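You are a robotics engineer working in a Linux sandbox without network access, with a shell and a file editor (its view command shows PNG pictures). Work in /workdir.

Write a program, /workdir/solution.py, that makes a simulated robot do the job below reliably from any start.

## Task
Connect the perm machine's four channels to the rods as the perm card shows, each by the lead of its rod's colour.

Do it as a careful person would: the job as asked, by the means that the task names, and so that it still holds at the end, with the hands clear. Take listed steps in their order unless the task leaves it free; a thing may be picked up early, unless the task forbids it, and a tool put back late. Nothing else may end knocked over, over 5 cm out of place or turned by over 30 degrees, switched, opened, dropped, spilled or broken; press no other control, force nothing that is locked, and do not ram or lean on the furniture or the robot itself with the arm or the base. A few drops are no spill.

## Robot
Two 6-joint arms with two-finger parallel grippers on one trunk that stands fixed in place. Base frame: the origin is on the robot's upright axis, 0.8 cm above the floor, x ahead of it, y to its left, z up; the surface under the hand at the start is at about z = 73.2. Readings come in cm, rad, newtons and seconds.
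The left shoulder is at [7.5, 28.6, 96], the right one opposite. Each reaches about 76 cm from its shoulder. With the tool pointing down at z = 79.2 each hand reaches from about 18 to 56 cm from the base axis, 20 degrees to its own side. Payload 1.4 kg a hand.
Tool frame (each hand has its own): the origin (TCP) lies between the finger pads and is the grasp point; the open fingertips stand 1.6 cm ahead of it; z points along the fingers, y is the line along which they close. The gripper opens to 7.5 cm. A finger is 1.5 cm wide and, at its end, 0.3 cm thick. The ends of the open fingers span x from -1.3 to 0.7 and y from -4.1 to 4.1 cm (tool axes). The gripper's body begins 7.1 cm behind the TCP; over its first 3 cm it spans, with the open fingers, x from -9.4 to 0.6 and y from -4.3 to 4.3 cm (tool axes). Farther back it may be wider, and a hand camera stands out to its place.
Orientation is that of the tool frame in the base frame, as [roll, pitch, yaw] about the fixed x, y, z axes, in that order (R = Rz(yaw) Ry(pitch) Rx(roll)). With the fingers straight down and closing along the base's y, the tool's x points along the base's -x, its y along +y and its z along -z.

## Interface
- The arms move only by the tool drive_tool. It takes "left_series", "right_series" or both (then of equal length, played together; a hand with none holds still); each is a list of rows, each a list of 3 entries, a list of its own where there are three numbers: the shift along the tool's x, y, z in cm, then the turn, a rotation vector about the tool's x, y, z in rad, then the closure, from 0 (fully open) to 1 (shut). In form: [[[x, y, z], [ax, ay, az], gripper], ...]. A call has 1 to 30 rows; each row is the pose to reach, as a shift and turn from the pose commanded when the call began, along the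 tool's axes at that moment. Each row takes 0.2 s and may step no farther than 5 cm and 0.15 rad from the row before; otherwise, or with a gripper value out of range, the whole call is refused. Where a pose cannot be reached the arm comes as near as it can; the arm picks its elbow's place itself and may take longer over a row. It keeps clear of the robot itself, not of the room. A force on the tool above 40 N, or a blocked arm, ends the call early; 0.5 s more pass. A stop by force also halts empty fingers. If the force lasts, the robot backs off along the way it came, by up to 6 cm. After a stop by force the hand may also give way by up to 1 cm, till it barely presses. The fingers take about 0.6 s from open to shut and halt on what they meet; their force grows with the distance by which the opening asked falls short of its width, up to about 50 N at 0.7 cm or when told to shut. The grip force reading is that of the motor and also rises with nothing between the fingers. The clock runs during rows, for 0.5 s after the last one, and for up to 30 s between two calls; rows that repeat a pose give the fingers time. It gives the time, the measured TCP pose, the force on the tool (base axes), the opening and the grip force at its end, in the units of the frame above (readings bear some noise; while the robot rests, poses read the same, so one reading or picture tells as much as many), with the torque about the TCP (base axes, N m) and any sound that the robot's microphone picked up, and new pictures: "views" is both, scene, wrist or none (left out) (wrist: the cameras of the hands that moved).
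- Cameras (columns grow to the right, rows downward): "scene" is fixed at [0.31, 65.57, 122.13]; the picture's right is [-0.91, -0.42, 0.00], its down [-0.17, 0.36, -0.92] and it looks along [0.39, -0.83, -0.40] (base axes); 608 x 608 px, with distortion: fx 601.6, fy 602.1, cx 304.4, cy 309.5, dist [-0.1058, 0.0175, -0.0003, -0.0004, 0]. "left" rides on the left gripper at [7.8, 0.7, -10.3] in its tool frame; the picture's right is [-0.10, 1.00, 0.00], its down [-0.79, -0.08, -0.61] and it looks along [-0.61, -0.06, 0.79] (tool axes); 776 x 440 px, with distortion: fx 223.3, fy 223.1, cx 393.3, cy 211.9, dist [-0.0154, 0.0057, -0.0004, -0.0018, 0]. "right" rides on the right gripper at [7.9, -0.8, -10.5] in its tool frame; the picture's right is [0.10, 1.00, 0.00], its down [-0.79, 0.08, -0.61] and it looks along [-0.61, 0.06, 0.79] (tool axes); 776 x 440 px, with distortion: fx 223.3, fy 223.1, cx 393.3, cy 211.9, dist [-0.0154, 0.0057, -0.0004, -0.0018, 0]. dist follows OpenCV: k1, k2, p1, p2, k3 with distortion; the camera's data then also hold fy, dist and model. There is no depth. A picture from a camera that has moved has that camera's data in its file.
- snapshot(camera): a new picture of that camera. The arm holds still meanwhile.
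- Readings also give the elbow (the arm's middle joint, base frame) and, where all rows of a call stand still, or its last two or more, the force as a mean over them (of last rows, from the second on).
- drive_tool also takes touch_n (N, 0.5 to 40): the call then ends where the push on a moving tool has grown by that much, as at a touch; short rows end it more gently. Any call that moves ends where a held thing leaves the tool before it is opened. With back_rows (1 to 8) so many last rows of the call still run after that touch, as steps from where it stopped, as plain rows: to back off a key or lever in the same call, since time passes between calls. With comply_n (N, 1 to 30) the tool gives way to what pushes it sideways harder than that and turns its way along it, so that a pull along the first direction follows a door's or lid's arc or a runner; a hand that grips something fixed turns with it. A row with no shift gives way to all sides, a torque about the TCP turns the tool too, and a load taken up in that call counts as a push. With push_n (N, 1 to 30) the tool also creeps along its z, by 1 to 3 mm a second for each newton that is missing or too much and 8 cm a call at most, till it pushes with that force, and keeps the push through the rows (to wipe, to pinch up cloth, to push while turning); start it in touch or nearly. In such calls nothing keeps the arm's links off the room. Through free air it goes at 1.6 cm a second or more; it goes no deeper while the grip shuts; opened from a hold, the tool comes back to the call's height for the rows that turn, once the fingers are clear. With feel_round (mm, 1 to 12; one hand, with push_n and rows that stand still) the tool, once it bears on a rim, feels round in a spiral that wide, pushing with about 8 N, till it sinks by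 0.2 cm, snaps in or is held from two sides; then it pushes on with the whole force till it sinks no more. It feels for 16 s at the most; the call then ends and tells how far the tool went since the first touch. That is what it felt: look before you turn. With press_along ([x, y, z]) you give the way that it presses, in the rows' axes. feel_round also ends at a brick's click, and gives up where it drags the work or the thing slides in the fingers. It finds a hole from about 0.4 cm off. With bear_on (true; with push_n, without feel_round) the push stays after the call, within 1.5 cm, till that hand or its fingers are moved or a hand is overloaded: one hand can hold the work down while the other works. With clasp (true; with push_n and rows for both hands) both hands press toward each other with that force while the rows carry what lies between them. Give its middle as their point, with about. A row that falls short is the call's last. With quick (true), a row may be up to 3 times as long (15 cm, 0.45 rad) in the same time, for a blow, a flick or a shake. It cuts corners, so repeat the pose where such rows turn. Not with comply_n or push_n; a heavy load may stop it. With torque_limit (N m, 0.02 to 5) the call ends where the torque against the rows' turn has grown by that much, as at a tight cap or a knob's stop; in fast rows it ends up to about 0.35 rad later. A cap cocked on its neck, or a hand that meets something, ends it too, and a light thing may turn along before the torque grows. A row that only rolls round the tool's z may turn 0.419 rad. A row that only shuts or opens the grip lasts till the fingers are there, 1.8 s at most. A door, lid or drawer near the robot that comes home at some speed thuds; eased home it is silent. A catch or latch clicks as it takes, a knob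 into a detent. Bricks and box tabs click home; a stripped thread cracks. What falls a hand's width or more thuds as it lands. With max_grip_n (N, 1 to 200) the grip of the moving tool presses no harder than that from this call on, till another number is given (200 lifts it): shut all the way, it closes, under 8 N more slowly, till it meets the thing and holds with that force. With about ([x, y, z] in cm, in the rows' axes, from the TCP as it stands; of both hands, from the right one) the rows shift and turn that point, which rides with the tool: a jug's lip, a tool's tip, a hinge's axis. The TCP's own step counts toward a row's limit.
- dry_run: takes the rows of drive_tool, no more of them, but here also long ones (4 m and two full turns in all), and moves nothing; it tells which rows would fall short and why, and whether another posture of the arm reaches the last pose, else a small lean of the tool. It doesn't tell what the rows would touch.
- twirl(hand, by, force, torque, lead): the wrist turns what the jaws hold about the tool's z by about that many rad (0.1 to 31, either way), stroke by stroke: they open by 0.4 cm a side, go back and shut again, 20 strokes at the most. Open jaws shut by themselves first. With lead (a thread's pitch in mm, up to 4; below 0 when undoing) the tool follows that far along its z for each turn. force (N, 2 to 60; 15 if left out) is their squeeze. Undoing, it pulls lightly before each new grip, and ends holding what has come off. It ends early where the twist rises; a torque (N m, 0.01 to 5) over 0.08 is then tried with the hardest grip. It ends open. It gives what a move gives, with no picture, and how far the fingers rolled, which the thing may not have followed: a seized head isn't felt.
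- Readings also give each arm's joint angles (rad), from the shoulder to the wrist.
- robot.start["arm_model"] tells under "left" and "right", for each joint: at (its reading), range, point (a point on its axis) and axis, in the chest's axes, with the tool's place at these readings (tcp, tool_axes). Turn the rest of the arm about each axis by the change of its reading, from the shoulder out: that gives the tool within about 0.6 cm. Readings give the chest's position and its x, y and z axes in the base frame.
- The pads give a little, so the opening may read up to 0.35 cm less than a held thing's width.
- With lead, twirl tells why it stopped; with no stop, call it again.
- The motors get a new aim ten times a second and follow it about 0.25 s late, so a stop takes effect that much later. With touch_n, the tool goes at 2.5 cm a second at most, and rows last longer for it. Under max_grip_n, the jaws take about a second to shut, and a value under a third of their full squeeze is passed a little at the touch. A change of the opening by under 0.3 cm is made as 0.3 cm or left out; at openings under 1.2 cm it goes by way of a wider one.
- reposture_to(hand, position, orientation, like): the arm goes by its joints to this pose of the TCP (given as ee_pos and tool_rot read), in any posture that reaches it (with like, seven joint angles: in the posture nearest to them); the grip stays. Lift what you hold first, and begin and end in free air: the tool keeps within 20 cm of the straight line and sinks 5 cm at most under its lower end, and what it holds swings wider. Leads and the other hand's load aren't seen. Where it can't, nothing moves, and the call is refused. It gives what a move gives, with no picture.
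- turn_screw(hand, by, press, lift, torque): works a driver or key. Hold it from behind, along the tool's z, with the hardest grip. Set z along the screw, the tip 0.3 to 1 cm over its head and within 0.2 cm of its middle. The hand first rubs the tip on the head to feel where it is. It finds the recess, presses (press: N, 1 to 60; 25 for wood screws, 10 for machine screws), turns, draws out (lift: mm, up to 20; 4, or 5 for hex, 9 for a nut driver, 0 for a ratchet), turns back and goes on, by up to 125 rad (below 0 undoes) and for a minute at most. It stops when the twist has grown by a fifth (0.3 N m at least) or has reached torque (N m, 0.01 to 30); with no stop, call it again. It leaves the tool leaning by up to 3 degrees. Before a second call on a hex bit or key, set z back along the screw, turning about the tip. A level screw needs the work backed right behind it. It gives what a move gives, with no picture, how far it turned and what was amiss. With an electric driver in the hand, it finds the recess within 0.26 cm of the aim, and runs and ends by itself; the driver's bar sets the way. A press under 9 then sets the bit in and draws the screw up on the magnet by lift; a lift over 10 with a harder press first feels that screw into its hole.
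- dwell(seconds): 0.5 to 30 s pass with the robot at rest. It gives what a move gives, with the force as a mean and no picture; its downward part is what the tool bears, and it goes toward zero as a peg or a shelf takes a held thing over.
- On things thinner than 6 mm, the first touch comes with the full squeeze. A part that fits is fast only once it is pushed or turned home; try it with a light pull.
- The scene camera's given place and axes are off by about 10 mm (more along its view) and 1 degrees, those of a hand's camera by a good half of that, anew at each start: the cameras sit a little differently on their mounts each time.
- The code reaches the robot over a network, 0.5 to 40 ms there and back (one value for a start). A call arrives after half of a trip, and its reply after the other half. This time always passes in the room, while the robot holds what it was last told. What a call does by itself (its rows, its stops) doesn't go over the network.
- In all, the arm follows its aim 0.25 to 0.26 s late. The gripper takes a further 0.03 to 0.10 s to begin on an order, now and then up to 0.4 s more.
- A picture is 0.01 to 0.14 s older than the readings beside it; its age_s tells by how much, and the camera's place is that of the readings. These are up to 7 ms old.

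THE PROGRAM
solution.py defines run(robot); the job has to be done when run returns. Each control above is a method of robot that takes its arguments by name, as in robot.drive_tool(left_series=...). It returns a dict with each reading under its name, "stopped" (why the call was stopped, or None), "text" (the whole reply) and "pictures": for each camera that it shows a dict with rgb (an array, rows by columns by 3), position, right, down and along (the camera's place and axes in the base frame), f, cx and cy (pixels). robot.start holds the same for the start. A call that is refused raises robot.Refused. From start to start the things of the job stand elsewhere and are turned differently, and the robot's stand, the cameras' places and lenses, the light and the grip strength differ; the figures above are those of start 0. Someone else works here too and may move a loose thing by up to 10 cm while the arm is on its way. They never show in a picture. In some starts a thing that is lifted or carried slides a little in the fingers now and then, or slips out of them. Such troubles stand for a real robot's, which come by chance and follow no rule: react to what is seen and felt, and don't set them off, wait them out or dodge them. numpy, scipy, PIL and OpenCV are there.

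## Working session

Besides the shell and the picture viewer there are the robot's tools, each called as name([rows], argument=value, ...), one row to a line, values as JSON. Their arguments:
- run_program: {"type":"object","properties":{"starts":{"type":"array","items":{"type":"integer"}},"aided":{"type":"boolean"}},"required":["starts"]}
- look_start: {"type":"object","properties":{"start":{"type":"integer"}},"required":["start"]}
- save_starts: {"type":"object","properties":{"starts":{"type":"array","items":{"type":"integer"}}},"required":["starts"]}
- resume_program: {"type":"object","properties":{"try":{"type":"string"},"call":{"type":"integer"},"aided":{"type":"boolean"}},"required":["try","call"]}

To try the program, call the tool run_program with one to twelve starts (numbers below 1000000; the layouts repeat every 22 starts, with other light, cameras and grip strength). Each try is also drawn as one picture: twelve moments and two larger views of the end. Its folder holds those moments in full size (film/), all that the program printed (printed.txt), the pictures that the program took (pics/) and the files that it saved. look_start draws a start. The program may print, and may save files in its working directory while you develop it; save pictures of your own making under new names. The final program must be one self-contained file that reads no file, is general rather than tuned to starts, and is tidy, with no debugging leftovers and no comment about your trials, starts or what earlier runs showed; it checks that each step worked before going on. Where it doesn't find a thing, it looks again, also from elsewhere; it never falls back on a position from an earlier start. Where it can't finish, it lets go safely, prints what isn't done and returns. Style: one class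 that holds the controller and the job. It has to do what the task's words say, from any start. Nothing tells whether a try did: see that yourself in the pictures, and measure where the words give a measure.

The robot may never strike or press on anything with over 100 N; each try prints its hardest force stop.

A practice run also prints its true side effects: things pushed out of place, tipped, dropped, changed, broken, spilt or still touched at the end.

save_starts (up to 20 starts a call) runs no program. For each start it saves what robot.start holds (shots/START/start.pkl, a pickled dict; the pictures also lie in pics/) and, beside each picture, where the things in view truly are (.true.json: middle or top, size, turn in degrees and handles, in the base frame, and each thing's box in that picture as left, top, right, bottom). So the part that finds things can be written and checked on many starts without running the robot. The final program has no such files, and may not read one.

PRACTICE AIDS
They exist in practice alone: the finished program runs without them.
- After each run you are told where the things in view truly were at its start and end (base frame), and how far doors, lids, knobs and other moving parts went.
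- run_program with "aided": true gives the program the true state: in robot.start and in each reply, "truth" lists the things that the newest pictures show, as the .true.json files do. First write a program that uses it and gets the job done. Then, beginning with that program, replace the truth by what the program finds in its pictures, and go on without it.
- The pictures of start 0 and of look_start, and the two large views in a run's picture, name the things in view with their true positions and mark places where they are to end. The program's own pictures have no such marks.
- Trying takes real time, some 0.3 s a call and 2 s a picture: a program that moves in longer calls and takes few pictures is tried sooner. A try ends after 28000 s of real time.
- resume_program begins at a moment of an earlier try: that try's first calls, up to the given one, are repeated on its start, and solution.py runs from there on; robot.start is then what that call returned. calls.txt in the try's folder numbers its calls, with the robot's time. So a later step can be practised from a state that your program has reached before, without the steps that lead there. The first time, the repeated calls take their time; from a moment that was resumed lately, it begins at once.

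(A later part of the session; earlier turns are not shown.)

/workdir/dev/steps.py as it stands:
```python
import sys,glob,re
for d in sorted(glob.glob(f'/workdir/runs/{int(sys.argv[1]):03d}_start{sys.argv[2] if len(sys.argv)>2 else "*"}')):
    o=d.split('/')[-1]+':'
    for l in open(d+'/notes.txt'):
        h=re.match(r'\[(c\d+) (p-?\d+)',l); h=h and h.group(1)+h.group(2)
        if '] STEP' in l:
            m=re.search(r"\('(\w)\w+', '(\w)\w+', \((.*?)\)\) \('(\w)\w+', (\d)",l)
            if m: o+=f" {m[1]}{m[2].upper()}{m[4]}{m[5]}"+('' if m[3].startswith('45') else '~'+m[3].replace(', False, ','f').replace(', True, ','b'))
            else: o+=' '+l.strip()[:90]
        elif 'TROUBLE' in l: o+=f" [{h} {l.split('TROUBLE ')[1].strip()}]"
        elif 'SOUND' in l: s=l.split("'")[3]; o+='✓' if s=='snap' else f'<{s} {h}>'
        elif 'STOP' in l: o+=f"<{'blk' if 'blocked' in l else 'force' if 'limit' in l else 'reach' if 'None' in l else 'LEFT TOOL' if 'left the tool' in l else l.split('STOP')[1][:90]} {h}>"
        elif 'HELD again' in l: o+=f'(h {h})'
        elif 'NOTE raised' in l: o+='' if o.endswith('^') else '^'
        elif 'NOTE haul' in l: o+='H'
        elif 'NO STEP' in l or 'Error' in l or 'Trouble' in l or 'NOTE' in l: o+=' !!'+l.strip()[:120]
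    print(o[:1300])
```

run_program(starts=[318,328,329,321,323,324,325,326,314,315,310,312])

```text
start 318: the program ran to its end; ended at 726 s after 399 calls; force stops 0; side effects: none; picture: runs/032_start318/film.png
truly, at the start (base frame, cm): red lead middle [37.5, -19.3, 75.1]; red plug middle [35.3, 3.9, 75.5], turned -174.0 degrees; red plug middle [39.6, -42.4, 75.5], turned -175.0 degrees; blue lead middle [42.9, -3.2, 75.4]; blue plug middle [43.6, 19.8, 75.5], turned 168.0 degrees; blue plug middle [47.6, -25.7, 75.6], turned -163.0 degrees; yellow lead middle [41.5, -10.4, 75.2]; yellow plug middle [44.0, 12.4, 75.5], turned -175.0 degrees; yellow plug middle [37.7, -33.2, 75.6], turned 173.0 degrees; green lead middle [46.6, -1.2, 75.1]; green plug middle [47.3, 22.1, 75.5], turned 178.0 degrees; green plug middle [45.7, -24.5, 75.5], turned 177.0 degrees
truly, at the end (base frame, cm): red lead middle [39.0, -13.7, 76.7]; red plug middle [51.1, -7.4, 79.0], turned 90.0 degrees; red plug middle [51.1, -20.6, 79.0], turned -94.0 degrees; blue lead middle [41.9, -8.8, 77.1]; blue plug middle [51.0, 7.0, 79.1], turned 91.0 degrees; blue plug middle [50.8, -25.3, 79.0], turned -95.0 degrees; yellow lead middle [40.4, -16.2, 76.9]; yellow plug middle [51.1, -2.6, 79.0], turned 90.0 degrees; yellow plug middle [50.4, -30.1, 79.0], turned -94.0 degrees; green lead middle [41.1, -9.8, 76.9]; green plug middle [51.1, 2.2, 79.0], turned 90.0 degrees; green plug middle [51.5, -15.8, 79.0], turned -94.0 degrees; perm rod holder middle [58.2, -23.5, 78.2], turned -94.0 degrees
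Done: the four channels are connected to the rods as the card shows.
seated 8 steps 11 ssssssss [1.28 1.31 1.3  1.31 1.29 1.29 1.21 1.35]

start 328: the program ran to its end; ended at 794 s after 426 calls; force stops 0; side effects: none; picture: runs/032_start328/film.png
truly, at the start (base frame, cm): red lead middle [31.1, -22.0, 74.0]; red plug middle [27.7, 1.0, 74.4], turned -172.0 degrees; red plug middle [34.2, -45.1, 74.4], turned -172.0 degrees; blue lead middle [38.2, -1.0, 74.1]; blue plug middle [40.5, 22.2, 74.4], turned 171.0 degrees; blue plug middle [34.0, -23.7, 74.4], turned 163.0 degrees; yellow lead middle [37.8, -15.4, 74.1]; yellow plug middle [36.0, 7.7, 74.4], turned 179.0 degrees; yellow plug middle [37.2, -38.4, 74.4], turned 168.0 degrees; green lead middle [44.5, -16.6, 74.0]; green plug middle [40.7, 6.4, 74.4], turned -172.0 degrees; green plug middle [48.1, -39.6, 74.4], turned -171.0 degrees; perm machine middle [51.9, 1.5, 79.6], turned -93.0 degrees; perm rod holder middle [53.8, -22.7, 77.1], turned -86.0 degrees
truly, at the end (base frame, cm): red lead middle [33.8, -13.4, 75.6]; red plug middle [44.4, -5.3, 77.9], turned 87.0 degrees; red plug middle [47.1, -20.5, 77.9], turned -87.0 degrees; blue lead middle [39.2, -8.7, 76.5]; blue plug middle [45.0, 9.0, 77.9], turned 88.0 degrees; blue plug middle [47.3, -25.3, 77.9], turned -88.0 degrees; yellow lead middle [39.1, -13.2, 76.1]; yellow plug middle [44.6, -0.5, 77.9], turned 86.0 degrees; yellow plug middle [47.5, -30.1, 77.9], turned -88.0 degrees; green lead middle [38.2, -9.8, 75.5]; green plug middle [44.9, 4.3, 77.9], turned 65.0 degrees; green plug middle [46.8, -15.7, 77.9], turned -86.0 degrees
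Done: the four channels are connected to the rods as the card shows.
seated 8 steps 12 ssssssss [1.11 1.25 1.26 1.3  1.23 1.32 1.3  1.25]

start 329: the program ran to its end; ended at 1948 s after 952 calls; force stops 0; side effects: none; picture: runs/032_start329/film.png
truly, at the start (base frame, cm): red lead middle [39.1, 1.7, 73.6]; red plug middle [41.5, 24.8, 74.0], turned 174.0 degrees; red plug middle [36.0, -21.4, 74.0], turned 171.0 degrees; blue lead middle [39.2, -11.6, 73.6]; blue plug middle [39.0, 11.0, 74.0], turned -164.0 degrees; blue plug middle [36.7, -34.6, 74.0], turned 177.0 degrees; yellow lead middle [42.8, -8.8, 73.6]; yellow plug middle [43.7, 14.4, 74.0], turned 177.0 degrees; yellow plug middle [41.6, -32.1, 74.0], turned 177.0 degrees; green lead middle [55.1, -3.3, 73.6]; green plug middle [47.4, -25.3, 74.0], turned 162.0 degrees; perm rod holder middle [58.9, -21.9, 76.7], turned -96.0 degrees; perm machine middle [58.7, 2.1, 79.3], turned -97.0 degrees
truly, at the end (base frame, cm): red lead middle [39.8, -12.1, 75.3]; red plug middle [52.1, -7.5, 77.5], turned 85.0 degrees; red plug middle [52.0, -19.0, 77.5], turned -95.0 degrees; blue lead middle [43.0, -7.7, 75.2]; blue plug middle [53.1, 6.8, 77.5], turned 86.0 degrees; blue plug middle [51.6, -23.7, 77.5], turned -96.0 degrees; yellow lead middle [41.2, -14.7, 75.3]; yellow plug middle [52.5, -2.8, 77.5], turned 85.0 degrees; yellow plug middle [51.1, -28.5, 77.5], turned -96.0 degrees; green lead middle [47.0, 2.7, 74.3]; green plug middle [45.9, 11.7, 74.5], turned 45.0 degrees; green plug middle [52.5, -14.2, 77.5], turned -96.0 degrees
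The green lead: something is in the hand's way.
The green lead: the fingers didn't shut on the cord alone.
The green lead: the machine got away from the fingers.
The green lead: the fingers didn't shut on the plug alone.
The green lead: the plug didn't go home.
The green lead: the plug isn't where it was.
The green lead: the plug isn't where it was.
The green lead: the plug isn't where it was.
The green lead: the plug can't be taken as it lies.
The green lead: the plug can't be taken as it lies.
The green lead: the plug isn't where it was.
The green lead: the plug can't be taken as it lies.
The green lead: the fingers didn't shut on the plug alone.
The green lead: the plug can't be taken as it lies.
The green lead: the plug can't be taken as it lies.
The green lead: the fingers didn't shut on the plug alone.
Not done: the green lead isn't plugged into the machine.
seated 7 steps 30 sssssss [1.25 1.2  1.22 1.32 1.32 1.23 1.22]

start 321: the program ran to its end; ended at 828 s after 446 calls; force stops 0; side effects: none; picture: runs/032_start321/film.png
truly, at the start (base frame, cm): red lead middle [37.3, -12.5, 73.6]; red plug middle [40.5, 10.5, 74.0], turned 172.0 degrees; red plug middle [33.8, -35.6, 74.0], turned 172.0 degrees; blue lead middle [43.4, -12.0, 73.6]; blue plug middle [46.8, 11.0, 74.0], turned 171.0 degrees; blue plug middle [39.8, -35.0, 74.0], turned 171.0 degrees; yellow lead middle [52.9, -29.3, 73.6]; yellow plug middle [49.1, -6.4, 74.1], turned -170.0 degrees; yellow plug middle [56.6, -52.3, 74.0], turned -170.0 degrees; green lead middle [49.3, -17.3, 73.6]; green plug middle [52.4, 5.8, 74.0], turned 172.0 degrees; green plug middle [45.9, -40.3, 74.0], turned 172.0 degrees; perm rod holder middle [59.2, -30.9, 76.8], turned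 -101.0 degrees; perm machine middle [62.0, -6.4, 79.2], turned -94.0 degrees
truly, at the end (base frame, cm): red lead middle [41.9, -19.4, 75.3]; red plug middle [54.4, -13.0, 77.6], turned 86.0 degrees; red plug middle [53.4, -28.4, 77.5], turned -96.0 degrees; blue lead middle [46.2, -15.4, 76.1]; blue plug middle [55.5, 1.4, 77.5], turned 86.0 degrees; blue plug middle [53.0, -33.2, 77.5], turned -96.0 degrees; yellow lead middle [43.9, -22.3, 75.2]; yellow plug middle [54.7, -8.2, 77.5], turned 86.0 degrees; yellow plug middle [52.4, -38.0, 77.5], turned -96.0 degrees; green lead middle [43.1, -13.3, 75.0]; green plug middle [55.1, -3.4, 77.5], turned 85.0 degrees; green plug middle [53.9, -23.7, 77.5], turned -96.0 degrees
Done: the four channels are connected to the rods as the card shows.
seated 8 steps 12 ssssssss [1.28 1.33 1.3  1.29 1.24 1.12 1.31 1.3 ]

start 323: the program ran to its end; ended at 662 s after 366 calls; force stops 0; side effects: none; picture: runs/032_start323/film.png
truly, at the start (base frame, cm): red lead middle [32.4, -12.0, 74.6]; red plug middle [33.4, 11.3, 75.1], turned 177.0 degrees; red plug middle [31.2, -35.2, 75.1], turned 177.0 degrees; blue lead middle [35.5, -6.1, 74.8]; blue plug middle [41.2, 16.1, 75.1], turned 162.0 degrees; blue plug middle [35.9, -28.8, 75.1], turned -166.0 degrees; yellow lead middle [39.3, -13.2, 74.6]; yellow plug middle [41.9, 9.3, 75.1], turned -173.0 degrees; yellow plug middle [37.8, -36.1, 75.1], turned -174.0 degrees; green lead middle [38.3, 1.9, 74.7]; green plug middle [34.5, 24.8, 75.1], turned -172.0 degrees; green plug middle [42.6, -20.8, 75.1], turned -176.0 degrees; perm rod holder middle [53.8, -26.2, 77.7], turned -89.0 degrees; perm machine middle [54.7, -2.7, 80.2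], turned -89.0 degrees
truly, at the end (base frame, cm): red lead middle [36.8, -16.1, 76.4]; red plug middle [49.2, -9.6, 78.6], turned 88.0 degrees; red plug middle [48.8, -23.4, 78.6], turned -92.0 degrees; blue lead middle [40.5, -11.3, 76.5]; blue plug middle [49.7, 4.8, 78.6], turned 88.0 degrees; blue plug middle [48.6, -28.2, 78.6], turned -93.0 degrees; yellow lead middle [39.1, -18.1, 76.3]; yellow plug middle [49.3, -4.8, 78.6], turned 88.0 degrees; yellow plug middle [48.4, -33.0, 78.6], turned -92.0 degrees; green lead middle [39.6, -13.4, 76.6]; green plug middle [49.5, 0.0, 78.6], turned 88.0 degrees; green plug middle [48.9, -18.6, 78.6], turned -92.0 degrees; perm rod holder middle [55.9, -26.0, 77.7], turned -92.0 degrees
Done: the four channels are connected to the rods as the card shows.
seated 8 steps 10 ssssssss [1.25 1.32 1.21 1.28 1.31 1.3  1.32 1.4 ]

start 324: the program ran to its end; ended at 711 s after 396 calls; force stops 0; side effects: none; picture: runs/032_start324/film.png
truly, at the start (base frame, cm): red lead middle [31.2, -26.0, 73.7]; red plug middle [30.8, -2.7, 74.1], turned -179.0 degrees; red plug middle [31.4, -49.3, 74.1], turned -179.0 degrees; blue lead middle [30.2, -3.9, 73.7]; blue plug middle [32.8, 19.3, 74.1], turned 173.0 degrees; blue plug middle [27.4, -27.0, 74.1], turned 173.0 degrees; yellow lead middle [43.4, -23.5, 73.8]; yellow plug middle [39.8, -0.5, 74.1], turned -172.0 degrees; yellow plug middle [44.7, -46.7, 74.1], turned 180.0 degrees; green lead middle [42.8, -10.3, 73.7]; green plug middle [44.2, 12.8, 74.1], turned -178.0 degrees; green plug middle [39.3, -33.3, 74.1], turned 169.0 degrees; perm rod holder middle [52.0, -29.9, 76.8], turned -93.0 degrees; perm machine middle [54.8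, -5.1, 79.3], turned -93.0 degrees
truly, at the end (base frame, cm): red lead middle [35.0, -18.4, 75.3]; red plug middle [47.2, -11.8, 77.6], turned 86.0 degrees; red plug middle [46.9, -26.7, 77.6], turned -96.0 degrees; blue lead middle [38.8, -13.9, 76.5]; blue plug middle [48.1, 2.5, 77.6], turned 87.0 degrees; blue plug middle [46.5, -31.5, 77.6], turned -96.0 degrees; yellow lead middle [36.8, -21.0, 75.3]; yellow plug middle [47.5, -7.1, 77.6], turned 87.0 degrees; yellow plug middle [45.9, -36.2, 77.6], turned -96.0 degrees; green lead middle [36.0, -11.5, 75.3]; green plug middle [47.8, -2.3, 77.6], turned 87.0 degrees; green plug middle [47.5, -21.9, 77.6], turned -96.0 degrees; perm rod holder middle [53.9, -29.9, 76.8], turned -96.0 degrees
Done: the four channels are connected to the rods as the card shows.
seated 8 steps 11 ssssssss [1.3  1.3  1.28 1.31 1.27 1.2  1.2  1.3 ]

start 325: the program ran to its end; ended at 800 s after 426 calls; force stops 0; side effects: none; picture: runs/032_start325/film.png
truly, at the start (base frame, cm): red lead middle [38.8, -17.6, 75.1]; red plug middle [36.0, 5.5, 75.5], turned -173.0 degrees; red plug middle [41.3, -40.8, 75.5], turned -173.0 degrees; blue lead middle [41.5, 4.5, 75.1]; blue plug middle [39.7, 27.8, 75.5], turned -176.0 degrees; blue plug middle [41.2, -18.7, 75.5], turned 174.0 degrees; yellow lead middle [44.4, -8.4, 75.1]; yellow plug middle [45.2, 14.9, 75.5], turned 178.0 degrees; yellow plug middle [43.3, -31.6, 75.5], turned 178.0 degrees; green lead middle [49.2, -7.1, 75.1]; green plug middle [48.9, 16.2, 75.5], turned -179.0 degrees; green plug middle [49.3, -30.4, 75.5], turned -179.0 degrees; perm rod holder middle [59.9, -21.8, 78.2], turned -90.0 degrees; perm machine middle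 [60.4, 3.8, 80.7], turned -91.0 degrees
truly, at the end (base frame, cm): red lead middle [44.6, -13.9, 77.0]; red plug middle [53.2, -3.4, 79.0], turned -113.0 degrees; red plug middle [55.0, -20.1, 79.1], turned -89.0 degrees; blue lead middle [47.0, -7.0, 78.1]; blue plug middle [53.3, 11.0, 79.1], turned 90.0 degrees; blue plug middle [55.2, -24.8, 79.0], turned -89.0 degrees; yellow lead middle [45.1, -14.3, 76.9]; yellow plug middle [53.3, 1.4, 79.0], turned 90.0 degrees; yellow plug middle [55.3, -29.6, 79.0], turned -89.0 degrees; green lead middle [42.8, -4.8, 76.6]; green plug middle [53.3, 6.2, 79.0], turned 90.0 degrees; green plug middle [54.9, -15.3, 79.0], turned -88.0 degrees
The green lead: the plug didn't get to its place.
Done: the four channels are connected to the rods as the card shows.
seated 8 steps 13 ssssssss [1.28 1.28 1.32 1.31 1.27 1.21 1.31 1.34]

start 326: the program ran to its end; ended at 852 s after 456 calls; force stops 0; side effects: none; picture: runs/032_start326/film.png
truly, at the start (base frame, cm): red lead middle [30.7, -4.5, 74.8]; red plug middle [32.3, 18.7, 75.2], turned 176.0 degrees; red plug middle [28.9, -27.8, 75.2], turned 176.0 degrees; blue lead middle [35.2, 10.7, 74.8]; blue plug middle [36.6, 33.9, 75.2], turned 176.0 degrees; blue plug middle [33.6, -12.6, 75.2], turned 176.0 degrees; yellow lead middle [40.2, -3.9, 74.9]; yellow plug middle [38.8, 17.0, 75.2], turned 150.0 degrees; yellow plug middle [45.6, -25.0, 75.2], turned 173.0 degrees; green lead middle [42.1, 1.1, 74.8]; green plug middle [42.1, 24.4, 75.2], turned 179.0 degrees; green plug middle [41.7, -22.2, 75.2], turned 180.0 degrees; perm machine middle [54.4, 14.1, 80.3], turned -92.0 degrees; perm rod holder middle [52.8, -9.7, 77.8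], turned -86.0 degrees
truly, at the end (base frame, cm): red lead middle [35.3, 0.4, 76.5]; red plug middle [47.0, 7.4, 78.7], turned 87.0 degrees; red plug middle [47.8, -6.6, 78.7], turned -90.0 degrees; blue lead middle [39.6, 4.7, 76.3]; blue plug middle [47.7, 21.8, 78.7], turned 88.0 degrees; blue plug middle [47.8, -11.4, 78.7], turned -91.0 degrees; yellow lead middle [38.4, -0.3, 76.6]; yellow plug middle [47.3, 12.2, 78.7], turned 87.0 degrees; yellow plug middle [47.8, -16.2, 78.7], turned -90.0 degrees; green lead middle [36.0, 7.5, 76.4]; green plug middle [47.5, 17.0, 78.7], turned 87.0 degrees; green plug middle [47.8, -1.8, 78.7], turned -90.0 degrees
Done: the four channels are connected to the rods as the card shows.
seated 8 steps 14 ssssssss [1.29 1.3  1.27 1.27 1.28 1.28 1.28 1.35]

start 314: the program ran to its end; ended at 866 s after 449 calls; force stops 0; side effects: none; picture: runs/032_start314/film.png
truly, at the start (base frame, cm): red lead middle [40.9, -14.2, 75.0]; red plug middle [31.9, 6.4, 75.3], turned -138.0 degrees; red plug middle [43.7, -37.1, 75.3], turned -174.0 degrees; blue lead middle [36.1, 7.7, 74.9]; blue plug middle [32.4, 30.7, 75.3], turned -171.0 degrees; blue plug middle [39.6, -15.4, 75.3], turned -171.0 degrees; yellow lead middle [41.3, -2.4, 74.9]; yellow plug middle [36.5, 20.2, 75.3], turned -172.0 degrees; yellow plug middle [44.5, -24.7, 75.3], turned 170.0 degrees; green lead middle [46.9, 1.9, 74.9]; green plug middle [46.4, 25.2, 75.3], turned -179.0 degrees; green plug middle [47.1, -21.4, 75.3], turned -179.0 degrees; perm machine middle [54.3, 10.7, 80.4], turned -82.0 degrees; perm rod holder middle [56.7, -14.6, 77.9], turned -83.0 degrees
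truly, at the end (base frame, cm): red lead middle [39.6, -5.1, 77.0]; red plug middle [48.2, 2.6, 78.8], turned 97.0 degrees; red plug middle [51.6, -12.8, 78.8], turned -82.0 degrees; blue lead middle [41.4, -1.8, 77.1]; blue plug middle [46.2, 16.8, 78.8], turned 99.0 degrees; blue plug middle [52.2, -17.6, 78.8], turned -84.0 degrees; yellow lead middle [41.0, -8.3, 76.3]; yellow plug middle [47.5, 7.4, 78.8], turned 98.0 degrees; yellow plug middle [52.8, -22.3, 78.8], turned -83.0 degrees; green lead middle [37.7, 2.0, 76.4]; green plug middle [46.9, 12.1, 78.8], turned 98.0 degrees; green plug middle [51.0, -8.1, 78.8], turned -83.0 degrees
The green lead: the plug can't be taken as it lies.
Done: the four channels are connected to the rods as the card shows.
seated 8 steps 13 ssssssss [1.3  1.28 1.25 1.28 1.31 1.22 1.33 1.33]

start 315: the program ran to its end; ended at 707 s after 379 calls; force stops 0; side effects: none; picture: runs/032_start315/film.png
truly, at the start (base frame, cm): red lead middle [31.2, -16.1, 73.3]; red plug middle [30.8, 7.2, 73.7], turned -179.0 degrees; red plug middle [31.4, -39.4, 73.7], turned -179.0 degrees; blue lead middle [37.7, -2.2, 73.3]; blue plug middle [39.4, 21.1, 73.7], turned 176.0 degrees; blue plug middle [35.7, -25.4, 73.7], turned 176.0 degrees; yellow lead middle [44.5, -2.3, 73.3]; yellow plug middle [50.0, 20.4, 73.7], turned 169.0 degrees; yellow plug middle [40.3, -25.1, 73.7], turned 179.0 degrees; green lead middle [44.8, 1.7, 73.4]; green plug middle [42.8, 24.8, 73.7], turned 180.0 degrees; green plug middle [45.3, -21.2, 73.7], turned 167.0 degrees; perm machine middle [54.2, 2.1, 78.9], turned -91.0 degrees; perm rod holder middle [54.5, -22.5, 76.4], turned -87.0 degrees
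truly, at the end (base frame, cm): red lead middle [35.7, -12.2, 75.1]; red plug middle [47.0, -4.7, 77.2], turned 88.0 degrees; red plug middle [48.6, -19.7, 77.2], turned -91.0 degrees; blue lead middle [40.2, -7.3, 74.9]; blue plug middle [47.5, 9.7, 77.2], turned 88.0 degrees; blue plug middle [48.4, -24.5, 77.2], turned -91.0 degrees; yellow lead middle [38.4, -13.1, 75.1]; yellow plug middle [47.1, 0.1, 77.2], turned 88.0 degrees; yellow plug middle [48.4, -29.2, 77.2], turned 56.0 degrees; green lead middle [37.2, -7.6, 75.1]; green plug middle [47.3, 4.9, 77.2], turned 88.0 degrees; green plug middle [48.8, -14.9, 77.2], turned -91.0 degrees; perm rod holder middle [55.8, -22.2, 76.4], turned -91.0 degrees
Done: the four channels are connected to the rods as the card shows.
seated 8 steps 10 ssssssss [1.31 1.27 1.31 1.28 1.35 1.33 1.22 1.16]

start 310: the program ran to its end; ended at 685 s after 379 calls; force stops 0; side effects: none; picture: runs/032_start310/film.png
truly, at the start (base frame, cm): red lead middle [37.6, -15.9, 75.0]; red plug middle [40.0, 7.2, 75.4], turned 174.0 degrees; red plug middle [35.0, -39.1, 75.4], turned 174.0 degrees; blue lead middle [46.6, 1.0, 75.0]; blue plug middle [53.3, 23.3, 75.4], turned 164.0 degrees; blue plug middle [39.8, -21.2, 75.4], turned 164.0 degrees; yellow lead middle [44.5, -1.3, 75.2]; yellow plug middle [45.7, 20.9, 75.4], turned 154.0 degrees; yellow plug middle [45.5, -23.7, 75.4], turned 164.0 degrees; green lead middle [47.9, -9.1, 75.1]; green plug middle [47.1, 14.0, 75.4], turned -172.0 degrees; green plug middle [46.8, -32.4, 75.4], turned 179.0 degrees; perm rod holder middle [58.9, -23.6, 78.1], turned -92.0 degrees; perm machine middle [62.4, 0.7, 80.6], turned -90.0 degrees
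truly, at the end (base frame, cm): red lead middle [42.7, -12.6, 76.8]; red plug middle [55.2, -6.4, 78.9], turned 90.0 degrees; red plug middle [54.4, -20.5, 78.9], turned -95.0 degrees; blue lead middle [46.3, -8.6, 76.8]; blue plug middle [55.3, 8.0, 78.9], turned 91.0 degrees; blue plug middle [53.9, -25.2, 78.9], turned -96.0 degrees; yellow lead middle [44.9, -15.3, 76.8]; yellow plug middle [55.2, -1.6, 78.9], turned 90.0 degrees; yellow plug middle [53.5, -30.1, 78.9], turned -95.0 degrees; green lead middle [43.4, -5.7, 76.5]; green plug middle [55.2, 3.2, 78.9], turned 90.0 degrees; green plug middle [54.9, -15.7, 78.9], turned -95.0 degrees
Done: the four channels are connected to the rods as the card shows.
seated 8 steps 9 ssssssss [1.3  1.37 1.33 1.31 1.29 1.31 1.24 1.29]

start 312: the program ran to its end; ended at 779 s after 418 calls; force stops 0; side effects: none; picture: runs/032_start312/film.png
truly, at the start (base frame, cm): red lead middle [34.8, -2.5, 74.6]; red plug middle [32.2, 20.5, 75.0], turned -170.0 degrees; red plug middle [36.2, -25.8, 75.0], turned -175.0 degrees; blue lead middle [33.8, 14.3, 74.6]; blue plug middle [36.2, 37.5, 75.0], turned 173.0 degrees; blue plug middle [31.0, -8.8, 75.0], turned 174.0 degrees; yellow lead middle [40.0, 6.3, 74.6]; yellow plug middle [37.8, 29.5, 75.0], turned -175.0 degrees; yellow plug middle [42.0, -16.9, 75.0], turned -175.0 degrees; green lead middle [45.8, 9.8, 74.6]; green plug middle [44.5, 33.0, 75.0], turned -177.0 degrees; green plug middle [46.9, -13.5, 75.0], turned -177.0 degrees; perm machine middle [54.8, 20.2, 80.1], turned -82.0 degrees; perm rod holder middle [55.7, -5.8, 77.6], turned -93.0 degrees
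truly, at the end (base frame, cm): red lead middle [37.5, 3.7, 76.0]; red plug middle [48.7, 12.0, 78.5], turned 98.0 degrees; red plug middle [50.0, -4.2, 78.5], turned -88.0 degrees; blue lead middle [40.5, 7.8, 77.4]; blue plug middle [46.6, 26.3, 78.5], turned 98.0 degrees; blue plug middle [50.2, -9.0, 78.5], turned -89.0 degrees; yellow lead middle [40.1, 1.8, 76.8]; yellow plug middle [48.0, 16.8, 78.5], turned 99.0 degrees; yellow plug middle [50.3, -13.8, 78.5], turned -89.0 degrees; green lead middle [37.1, 10.0, 76.3]; green plug middle [47.3, 21.5, 78.5], turned 98.0 degrees; green plug middle [49.9, 0.6, 78.5], turned -88.0 degrees; perm machine middle [54.8, 20.2, 80.1], turned -82.0 degrees
Done: the four channels are connected to the rods as the card shows.
seated 8 steps 13 ssssssss [1.3  1.31 1.28 1.28 1.27 1.31 1.29 1.32]
```

```bash
cd /workdir/dev; python steps.py 32
```

```text
032_start310: gRh0~0f0, 0 gRm1✓ bLm0(h c112p39)✓ yLm2✓ gRh0✓ rRh1✓ rRm3✓ yRh3✓ bRh2✓
032_start312: gRh0~0f20, 0(h c41p15) gLm1~0f0, 0 rLh1✓ gLh0✓ rRm3✓ gLm1✓ bLh2(h c228p71)✓ yRh3~0f0, 0 yRh3✓ yLm2~0b0, 0 yLm2~0f0, 0 yLm2✓ bLm0✓
032_start314: gRh0~35b0, 0 gLm1~0f0, 0 [c59p21 the plug can't be taken as it lies] yRm2✓ gLh0(h c127p42)✓ bRh2~0f0, 0 bRh2✓ rRh1✓ rRm3✓ yRh3~0f0, 0 yRh3✓ bRm0✓ gLm1~0f-20, 0 gLm1✓
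032_start315: gRh0~20f20, 30 gRh0✓ rRh1✓ rRm3✓ gRm1✓ bRm0✓ yLm2~35b0, 0 yRm2✓ yRh3✓ bRh2✓
032_start318: bRh2~35f0, 0 gRh0~0b0, 0 gRm1~35f0, 0 rRh1✓ rRm3✓ bRh2✓ yRm2✓ gRm1✓ gRh0(h c297p93)✓ yRh3✓ bRm0✓
032_start321: yLm2~35b0, 0(h c40p14) gLm1~35b0, 0 gRh0~0b0, 0(h c102p31) yRh3~35f0, 0 gRm1✓ bRm0✓ yRm2✓ gRh0✓ rRh1✓ yRh3✓ bRh2(h c377p118)✓ rRm3✓
032_start323: gRh0~0b0, 0(h c41p16) bRh2(h c62p21)✓ rRm3✓ yRh3✓ rRh1~0f0, 0 rRh1✓ gRm1✓ yRm2✓ gRh0(h c294p96)✓ bRm0✓
032_start324: gRh0~0f0, 0 yRm2✓ yRh3~0f0, 0 rRm3✓ gRm1✓ bRm0✓ gRh0(h c233p75)✓ rRh1✓ yRh3✓ bRh2~0f0, 0 bRh2✓
032_start325: gRh0~0f0, 0 gRm1~35f0, 0 [c60p20 the plug didn't get to its place] gLm1~0b0, 0(h c90p29) gLm1✓ gRh0✓ bRh2~0f0, 0 yRm2✓ rRh1✓ bRh2(h c271p84)✓ yRh3✓ rRm3✓ bRm0~20f0, 0 bLm0✓
032_start326: yLm2✓ gLm1~0f0, 0(h c78p27) gRh0~0f0, 0 yRh3~0b0, 0 gLh0✓ rLh1✓ rLm3✓ gLm1✓ bLm0✓ bLh2(h c336p105)✓ yRh3~0f0, 0 yRh3~20f0, 0 yRh3~0f0, 0 yRh3✓
032_start328: gLm1~35b0, 0 gRh0~0f0, 0 bRh2~0f0, 0 yRh3✓ bRh2✓ rRh1✓ gRh0✓ bLm0~0b0, 0 yRm2✓ rRm3✓ gRm1✓ bRm0✓
032_start329: gLm1~35b-20, 0 [c52p21 something is in the hand's way] gLm1~35b-20, 0 gRh0~0f0, 0H [c156 p54 366s] STEP ('green', 'right', [20, False]) ('machine', 1) -2.84 [ 42.75 -30.38   !![c156 p54 366s] NOTE tow [c167p57 the fingers didn't shut on the cord alone] gRh0~0b0, 0 [c237p83 the machine got away from the fingers] gLm1~35b-20, 0 gRh0~0f0, 0^ gRm1~35f-20, 0 gRh0✓ bRm0✓ gRm1 [c400p128 the fingers didn't shut on the plug alone] rRh1~0f0, 0 rRh1✓ yRm2✓ rRm3✓ gRm1(h c572p184) [c627p203 the plug didn't go home] gLm1 [c646p210 the plug isn't where it was] gLm1 [c665p217 the plug isn't where it was] gLm1~35f0, 0 [c684p224 the plug isn't where it was] gLm1~20f0, 0 [c703p231 the plug can't be taken as it lies] bRh2~0f0, 0 bRh2✓ yRh3✓ gLm1~0f0, 0 [c817p267 the plug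 can't be taken as it lies] gLm1 [c835p274 the plug isn't where it was] gRm1~35b0, 0 [c854p281 the plug can't be taken as it lies] gRm1~0b20, 0 [c883p289 the fingers didn't shut on the plug alone] gRm1~20b20, 0 [c901p296 the plug can't be taken as it lies] gLm1~20f20, 0 [c922p305 the plug can't be taken as it lies] gLm1~35f20, 0 [c949p314 the fingers didn't shut on the plug alone]
```

```bash
cd /workdir; grep -v "depth (\|pursue\|finger place\|MARK\|] press\|] held" runs/032_start329/notes.txt | cut -c1-185 | head -120
```

```text
[c43 p19 101s] scan 7 b(34.2,-35.7,-96) r(34.4,-22.5,-102) y(39.2,-33.4,-96) g(45.4,-26.8,-111) b(38.6,9.4,104) g(62.0,16.2,66) r(41.6,23.1,82) y(43.6,12.5,84) ['machine', 'holder']
[c43 p19 101s] STEP ('green', 'left', (35, True, -20, 0)) ('machine', 1) -14.63 [62.05 16.21 73.08] (array([47.44, 16.75, 73.13]), 60)
[c45 p20 111s] hover [ 0.16 -0.01  0.07] 1.78
[c47 p21 113s] plug 50 0.94 7.54 [62.3  16.14  0.6   1.19 -0.03  0.03]
[c48 p21 116s] settle [-0.12  0.25  0.46]
[c50 p21 119s] settle [ 0.42 -0.66  0.1 ]
[c52 p21 122s] settle [-0.08  0.43  1.36]
[c52 p21 122s] TROUBLE something is in the hand's way
[c75 p30 182s] scan 7 b(34.1,-35.6,-97) r(34.3,-22.4,-102) y(39.2,-33.3,-95) g(45.4,-26.8,-111) b(38.5,9.5,104) g(61.9,16.3,69) r(41.6,23.1,82) y(43.4,12.6,85) ['machine', 'holder']
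[c75 p30 182s] STEP ('green', 'left', (35, True, -20, 0)) ('machine', 1) -13.28 [61.9  16.27 73.11] (array([47.39, 16.78, 73.17]), 60)
[c77 p31 191s] hover [ 0.32 -0.14  0.01] 1.47
[c79 p32 194s] plug 48 0.98 1.50 [62.16 16.19  0.62  1.22 -0.05  0.  ]
[c80 p32 196s] settle [-0.18  0.08  0.11]
[c84 p32 201s] width 1.33 54.40
[c90 p34 215s] settle [-0.23  0.16 -0.23]
[c93 p35 218s] heave 4.00 -0.30 [51.87  0.65  0.29 -0.18  0.04 -0.  ] [-9.9, -2.7, 2.7] 2.05
[c95 p36 221s] heave 4.39 -0.44 [51.98  0.59  0.48 -0.18  0.04 -0.  ] [-7.6, 0.6, -3.7] 2.05
[c97 p37 223s] heave 5.09 -0.54 [51.93  0.64  0.47 -0.18  0.04 -0.  ] [-7.9, 1.1, -3.9] 2.05
[c99 p38 225s] heave 6.29 -0.54 [51.96  0.52  0.43 -0.18  0.04 -0.01] [-8.0, 1.8, -2.5] 2.05
[c101 p39 228s] heave 7.49 -0.54 [51.93  0.52  0.42 -0.18  0.04 -0.01] [-8.7, 1.9, -2.6] 2.05
[c103 p40 230s] heave 8.69 -0.53 [51.94  0.44  0.38 -0.18  0.05 -0.01] [-12.0, 0.2, -3.1] 2.05
[c105 p41 232s] heave 9.89 -0.56 [51.95  0.42  0.53 -0.18  0.06 -0.01] [-13.9, 0.5, -3.8] 2.05
[c108 p42 241s] drawn [49.74 17.55 79.92] [36.47 24.13 79.12] 
[c120 p43 276s] scan 1 b(38.6,9.6,103) r(34.2,-22.4,-103) y(43.3,12.7,84) g(47.9,-21.6,-106) r(41.5,23.0,82) y(39.3,-33.2,-96) b(34.3,-35.7,-96) g(47.6,18.4,102) ['machine', 'holder']
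[c120 p43 276s] STEP ('green', 'right', (0, False, 0, 0)) ('holder', 0) 1.78 [ 47.9  -21.65  73.2 ] (array([ 39.48, -39.18,  73.25]), -80)
[c124 p44 292s] hover [ 0.08  0.01 -0.02] -1.57
[c126 p45 295s] plug 58 0.90 0.39 [ 47.96 -21.67   0.55  -1.89   0.01   0.01]
[c127 p45 297s] settle [ 0.09 -0.08 -0.12]
[c131 p45 302s] width 1.31 54.30
[c134 p46 310s] NOTE haul [-3.56 -4.83  0.  ] [7.4, 15.7, -0.6]
[c156 p54 366s] scan 8 b(34.2,-35.5,-97) r(34.2,-22.2,-102) y(39.3,-33.2,-96) b(38.6,9.6,104) g(42.7,-33.0,-92) r(41.6,23.2,82) y(43.7,13.1,86) ['holder']
[c156 p54 366s] STEP ('green', 'right', [20, False]) ('machine', 1) -2.84 [ 42.75 -30.38  73.57] None
[c156 p54 366s] NOTE tow
[c159 p55 381s] cord [ 0.09 -0.19  0.  ]
[c161 p56 383s] cord [-0.03 -0.31 -0.  ]
[c162 p56 385s] settle [-0.03  0.04  0.02]
[c167 p57 390s] cord width 1.30 
[c167 p57 390s] TROUBLE the fingers didn't shut on the cord alone
[c193 p67 462s] scan 7 b(34.1,-35.4,-96) r(34.2,-22.2,-103) y(39.2,-33.2,-95) b(38.7,9.6,104) g(42.6,-33.0,-96) g(56.3,9.1,16) r(41.7,23.3,82) y(43.5,12.9,85) ['machine']
[c193 p67 462s] STEP ('green', 'right', (0, True, 0, 0)) ('holder', 0) -9.41 [ 42.59 -33.03  73.27] (array([ 40.7 , -38.79,  73.31]), -80)
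[c196 p68 476s] hover [-0.11 -0.09  0.19] 1.32
[c198 p69 478s] plug 60 0.95 1.12 [ 42.48 -33.18   0.89  -1.65   0.02   0.31]
[c199 p69 480s] settle [-0.01  0.03 -0.05]
[c203 p69 486s] width 1.33 54.70
[c209 p71 500s] settle [-0.01 -0.38 -0.09]
[c212 p72 503s] heave 4.00 -0.10 [50.43 -2.15  0.2  -0.08  0.04  0.01] [-9.8, 2.9, 1.3] 2.10
[c214 p73 505s] heave 4.67 -0.26 [50.43 -2.24  0.24 -0.08  0.04  0.01] [-9.6, 3.6, 0.8] 2.09
[c216 p74 507s] heave 5.87 -0.25 [50.47 -2.16  0.23 -0.08  0.04  0.01] [-10.6, 2.3, -0.5] 2.09
[c218 p75 510s] heave 7.07 -0.21 [50.41 -2.19  0.2  -0.08  0.05  0.  ] [-10.3, 1.3, -1.1] 2.09
[c220 p76 512s] heave 8.27 -0.22 [50.39 -2.15  0.16 -0.08  0.05  0.01] [-11.6, 1.8, -0.2] 2.09
[c222 p77 514s] heave 9.47 -0.21 [50.47 -2.11  0.19 -0.08  0.05  0.01] [-12.1, 2.6, -2.0] 2.09
[c224 p78 516s] heave 10.67 -0.20 [50.41 -2.09  0.13 -0.07  0.05  0.01] [-13.4, 1.7, -2.1] 2.09
[c226 p79 518s] heave 11.87 -0.20 [50.36 -2.09  0.09 -0.08  0.05  0.01] [-14.6, 2.2, -2.0] 2.09
[c228 p80 520s] heave 13.07 -0.19 [50.37 -2.14  0.11 -0.08  0.05  0.01] [-15.8, 1.6, -2.3] 2.09
[c230 p81 523s] heave 14.27 -0.16 [50.38 -2.13  0.2  -0.08  0.06  0.01] [-16.4, 2.3, -1.5] 2.08
[c232 p82 525s] heave 15.34 0.93 [50.42 -2.06  1.37 -0.08  0.18  0.01] [-11.5, -1.0, -5.1] 2.05
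[c237 p83 537s] TROUBLE the machine got away from the fingers
[c254 p89 580s] scan 4 b(34.1,-35.4,-96) r(34.2,-22.2,-103) y(39.1,-33.2,-96) g(43.1,-33.5,-83) b(38.7,9.8,103) y(43.4,12.9,85) g(50.2,10.3,58) r(41.7,23.5,82) ['machine', 'holder']
[c254 p89 580s] STEP ('green', 'left', (35, True, -20, 0)) ('machine', 1) 2.55 [50.17 10.3  73.38] (array([46.58, 13.42, 73.38]), 60)
[c258 p90 592s] hover [-0.25 -0.49  0.2 ] 1.94
[c260 p91 595s] plug 48 0.94 0.18 [49.93  9.84  0.9   1.06  0.02 -0.55]
[c261 p91 598s] settle [ 0.02 -0.13 -0.02]
[c265 p91 602s] width 1.31 55.30
[c274 p93 625s] scan 1 b(38.8,9.9,103) r(34.3,-22.2,-103) y(43.6,13.0,85) g(46.9,13.9,60) g(43.6,-29.7,-72) r(41.9,23.5,83) y(39.2,-33.0,-96) b(34.2,-35.3,-96) ['machine', 'holder']
[c274 p93 625s] STEP ('green', 'right', (0, False, 0, 0)) ('holder', 0) 2.50 [ 43.58 -29.73  73.38] (array([ 40.56, -38.54,  73.39]), -60)
[c278 p94 639s] hover [-0.13  0.06  0.05] 0.28
[c280 p95 642s] plug 59 0.92 1.43 [ 43.44 -29.61   0.76  -1.25   0.01   0.29]
[c281 p95 644s] settle [0.05 0.06 0.09]
[c285 p95 649s] width 1.33 55.20
[c297 p99 674s] NOTE raised green [45.66  3.63 74.4 ] [52.82 23.04 -0.  ] 0.94 2
[c299 p100 679s] NOTE raised green [45.69  3.66 74.1 ] [54.47 20.9   0.  ] 0.71 2
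[c299 p100 679s] scan 4 b(34.1,-35.4,-96) r(34.2,-22.2,-103) g(40.6,-38.8,-74) y(39.1,-33.1,-97) b(38.8,10.1,102) y(43.5,13.2,85) r(41.8,24.0,83) g(45.7,3.7,54) ['machine', 'holder']
[c299 p100 679s] STEP ('green', 'right', (35, False, -20, 0)) ('machine', 1) 2.03 [45.69  3.66 74.1 ] (array([44.57, 19.4 , 73.41]), 60)
[c301 p101 688s] hover [ 0.1   0.23 -0.06] -4.07
[c303 p102 690s] plug 55 1.00 0.64 [45.85  3.89  1.18  0.87  0.34  0.04]
[c304 p102 693s] settle [-0.13 -0.02 -0.21]
[c306 p102 696s] settle [ 0.12  0.1  -0.12]
[c310 p102 701s] width 1.33 54.80
[c318 p104 718s] scan 1 r(34.2,-22.3,-102) g(42.0,-24.7,-77) y(39.2,-32.8,-94) b(34.1,-35.5,-97) b(38.8,9.9,105) y(43.6,13.3,87) g(45.2,20.6,66) r(41.9,23.7,82) ['machine', 'holder']
[c318 p104 718s] STEP ('green', 'right', (45, False, 0, 0)) ('holder', 0) 2.86 [ 41.97 -24.7   73.42] None
[c320 p105 726s] hover [-0.18  0.07  0.13] -0.86
[c322 p106 728s] plug 35 1.00 0.10 [ 41.79 -24.63   0.73  -1.36  -0.03   0.26]
[c323 p106 731s] settle [0.02 0.18 0.02]
[c327 p106 735s] width 1.30 54.90
[c331 p108 743s] line up [-3.7  -0.2   2.44]
[c333 p109 746s] line up [-1.98  0.1  -0.26]
[c335 p110 748s] line up [-0.47 -0.01 -0.04]
[c338 p111 753s] gauge [ 0.02  0.12 -0.39] unit [ 50.88 -23.6    0.04] [-7.3   1.21 -0.13] F [-1.5, 2.0, -1.5]
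[c341 p112 759s] gauge [ 0.79 -0.    0.07] unit [ 50.89 -23.63   0.1 ] [-7.94  1.11 -0.47] F [0.4, 4.0, -5.4]
[c342 p112 762s] SOUND {'heard': 'snap'}
[c343 p113 762s] gauge [ 1.37 -0.    0.06] unit [ 50.84 -23.79   0.05] [-8.13  1.01 -0.69] F [-7.6, 4.3, -4.0]
[c350 p114 775s] scan 1 r(34.2,-22.3,-103) y(39.3,-32.9,-94) b(34.2,-35.6,-96) b(38.7,9.8,105) y(43.5,13.3,87) g(44.0,20.3,81) r(41.8,23.5,82) ['machine', 'holder']
[c350 p114 775s] STEP ('blue', 'right', (45, False, 0, 0)) ('machine', 0) 2.60 [38.72  9.81 73.6 ] None
[c352 p115 783s] hover [-0.1  -0.07  0.1 ] -2.63
[c354 p116 786s] plug 29 0.90 0.16 [38.62  9.7   0.8   1.79 -0.03  0.01]
[c355 p116 788s] settle [-0.02  0.08 -0.11]
[c359 p116 794s] width 1.30 55.50
[c364 p118 804s] line up [-3.76  0.14  2.3 ]
[c366 p119 807s] line up [-1.98 -0.02 -0.04]
[c368 p120 809s] line up [-0.56  0.06 -0.02]
[c371 p121 814s] gauge [0.47 0.04 0.06] unit [50.35 -2.14  0.1 ] [-7.14  0.97 -0.02] F [-0.1, 4.5, -1.7]
[c374 p122 820s] gauge [0.92 0.04 0.04] unit [50.34 -2.41  0.08] [-7.31  1.03 -0.33] F [-3.2, 8.4, -0.3]
[c376 p123 824s] gauge [1.02 0.04 0.03] unit [50.25 -2.67 -0.02] [-7.47  1.27 -0.63] F [-9.7, 4.7, 0.0]
[c378 p124 827s] gauge [1.16 0.04 0.07] unit [50.52 -2.5   0.06] [-9.2   1.34 -0.68] F [-10.8, 5.1, -3.0]
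[c379 p124 830s] SOUND {'heard': 'snap'}
[c380 p125 830s] gauge [1.42 0.06 0.07] unit [51.24 -2.27 -0.06] [-12.8    0.95  -1.02] F [-10.1, 10.1, -4.2]
[c387 p126 844s] scan 1 r(34.3,-22.3,-103) b(34.9,-30.4,-95) y(39.3,-32.9,-94) y(43.5,13.1,87) g(43.9,20.1,81) r(41.7,23.3,82) ['machine', 'holder']
[c387 p126 844s] STEP ('green', 'right', (45, False, 0, 0)) ('machine', 1) 2.18 [43.92 20.12 73.61] None
[c389 p127 851s] hover [-0.35 -0.45  0.31] -2.69
[c391 p128 853s] plug 28 0.89 0.18 [43.55 19.68  0.95  1.37 -0.03 -0.57]
[c392 p128 856s] settle [-0.32  0.06 -0.41]
[c394 p128 859s] settle [ 0.1  -0.12  0.29]
[c396 p128 862s] settle [ 0.1   0.07 -0.01]
[c400 p128 867s] width 1.76 55.40
[c400 p128 867s] TROUBLE the fingers didn't shut on the plug alone
[c415 p134 898s] scan 4 r(34.2,-22.3,-102) b(34.8,-30.3,-96) y(39.3,-32.9,-95) y(43.4,13.1,86) r(41.7,23.3,82) g(43.9,20.2,84) ['machine', 'holder']
[c415 p134 898s] STEP ('red', 'right', (0, False, 0, 0)) ('holder', 1) 3.22 [ 34.24 -22.31  73.68] (array([ 37.51, -26.12,  73.62]), -60)
[c418 p135 907s] hover [-0.06 -0.07 -0.1 ] -0.01
[c420 p136 910s] plug 58 0.91 0.99 [ 34.19 -22.3    0.71  -1.78  -0.01  -0.02]
[c421 p136 912s] settle [ 0.01 -0.07  0.  ]
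```

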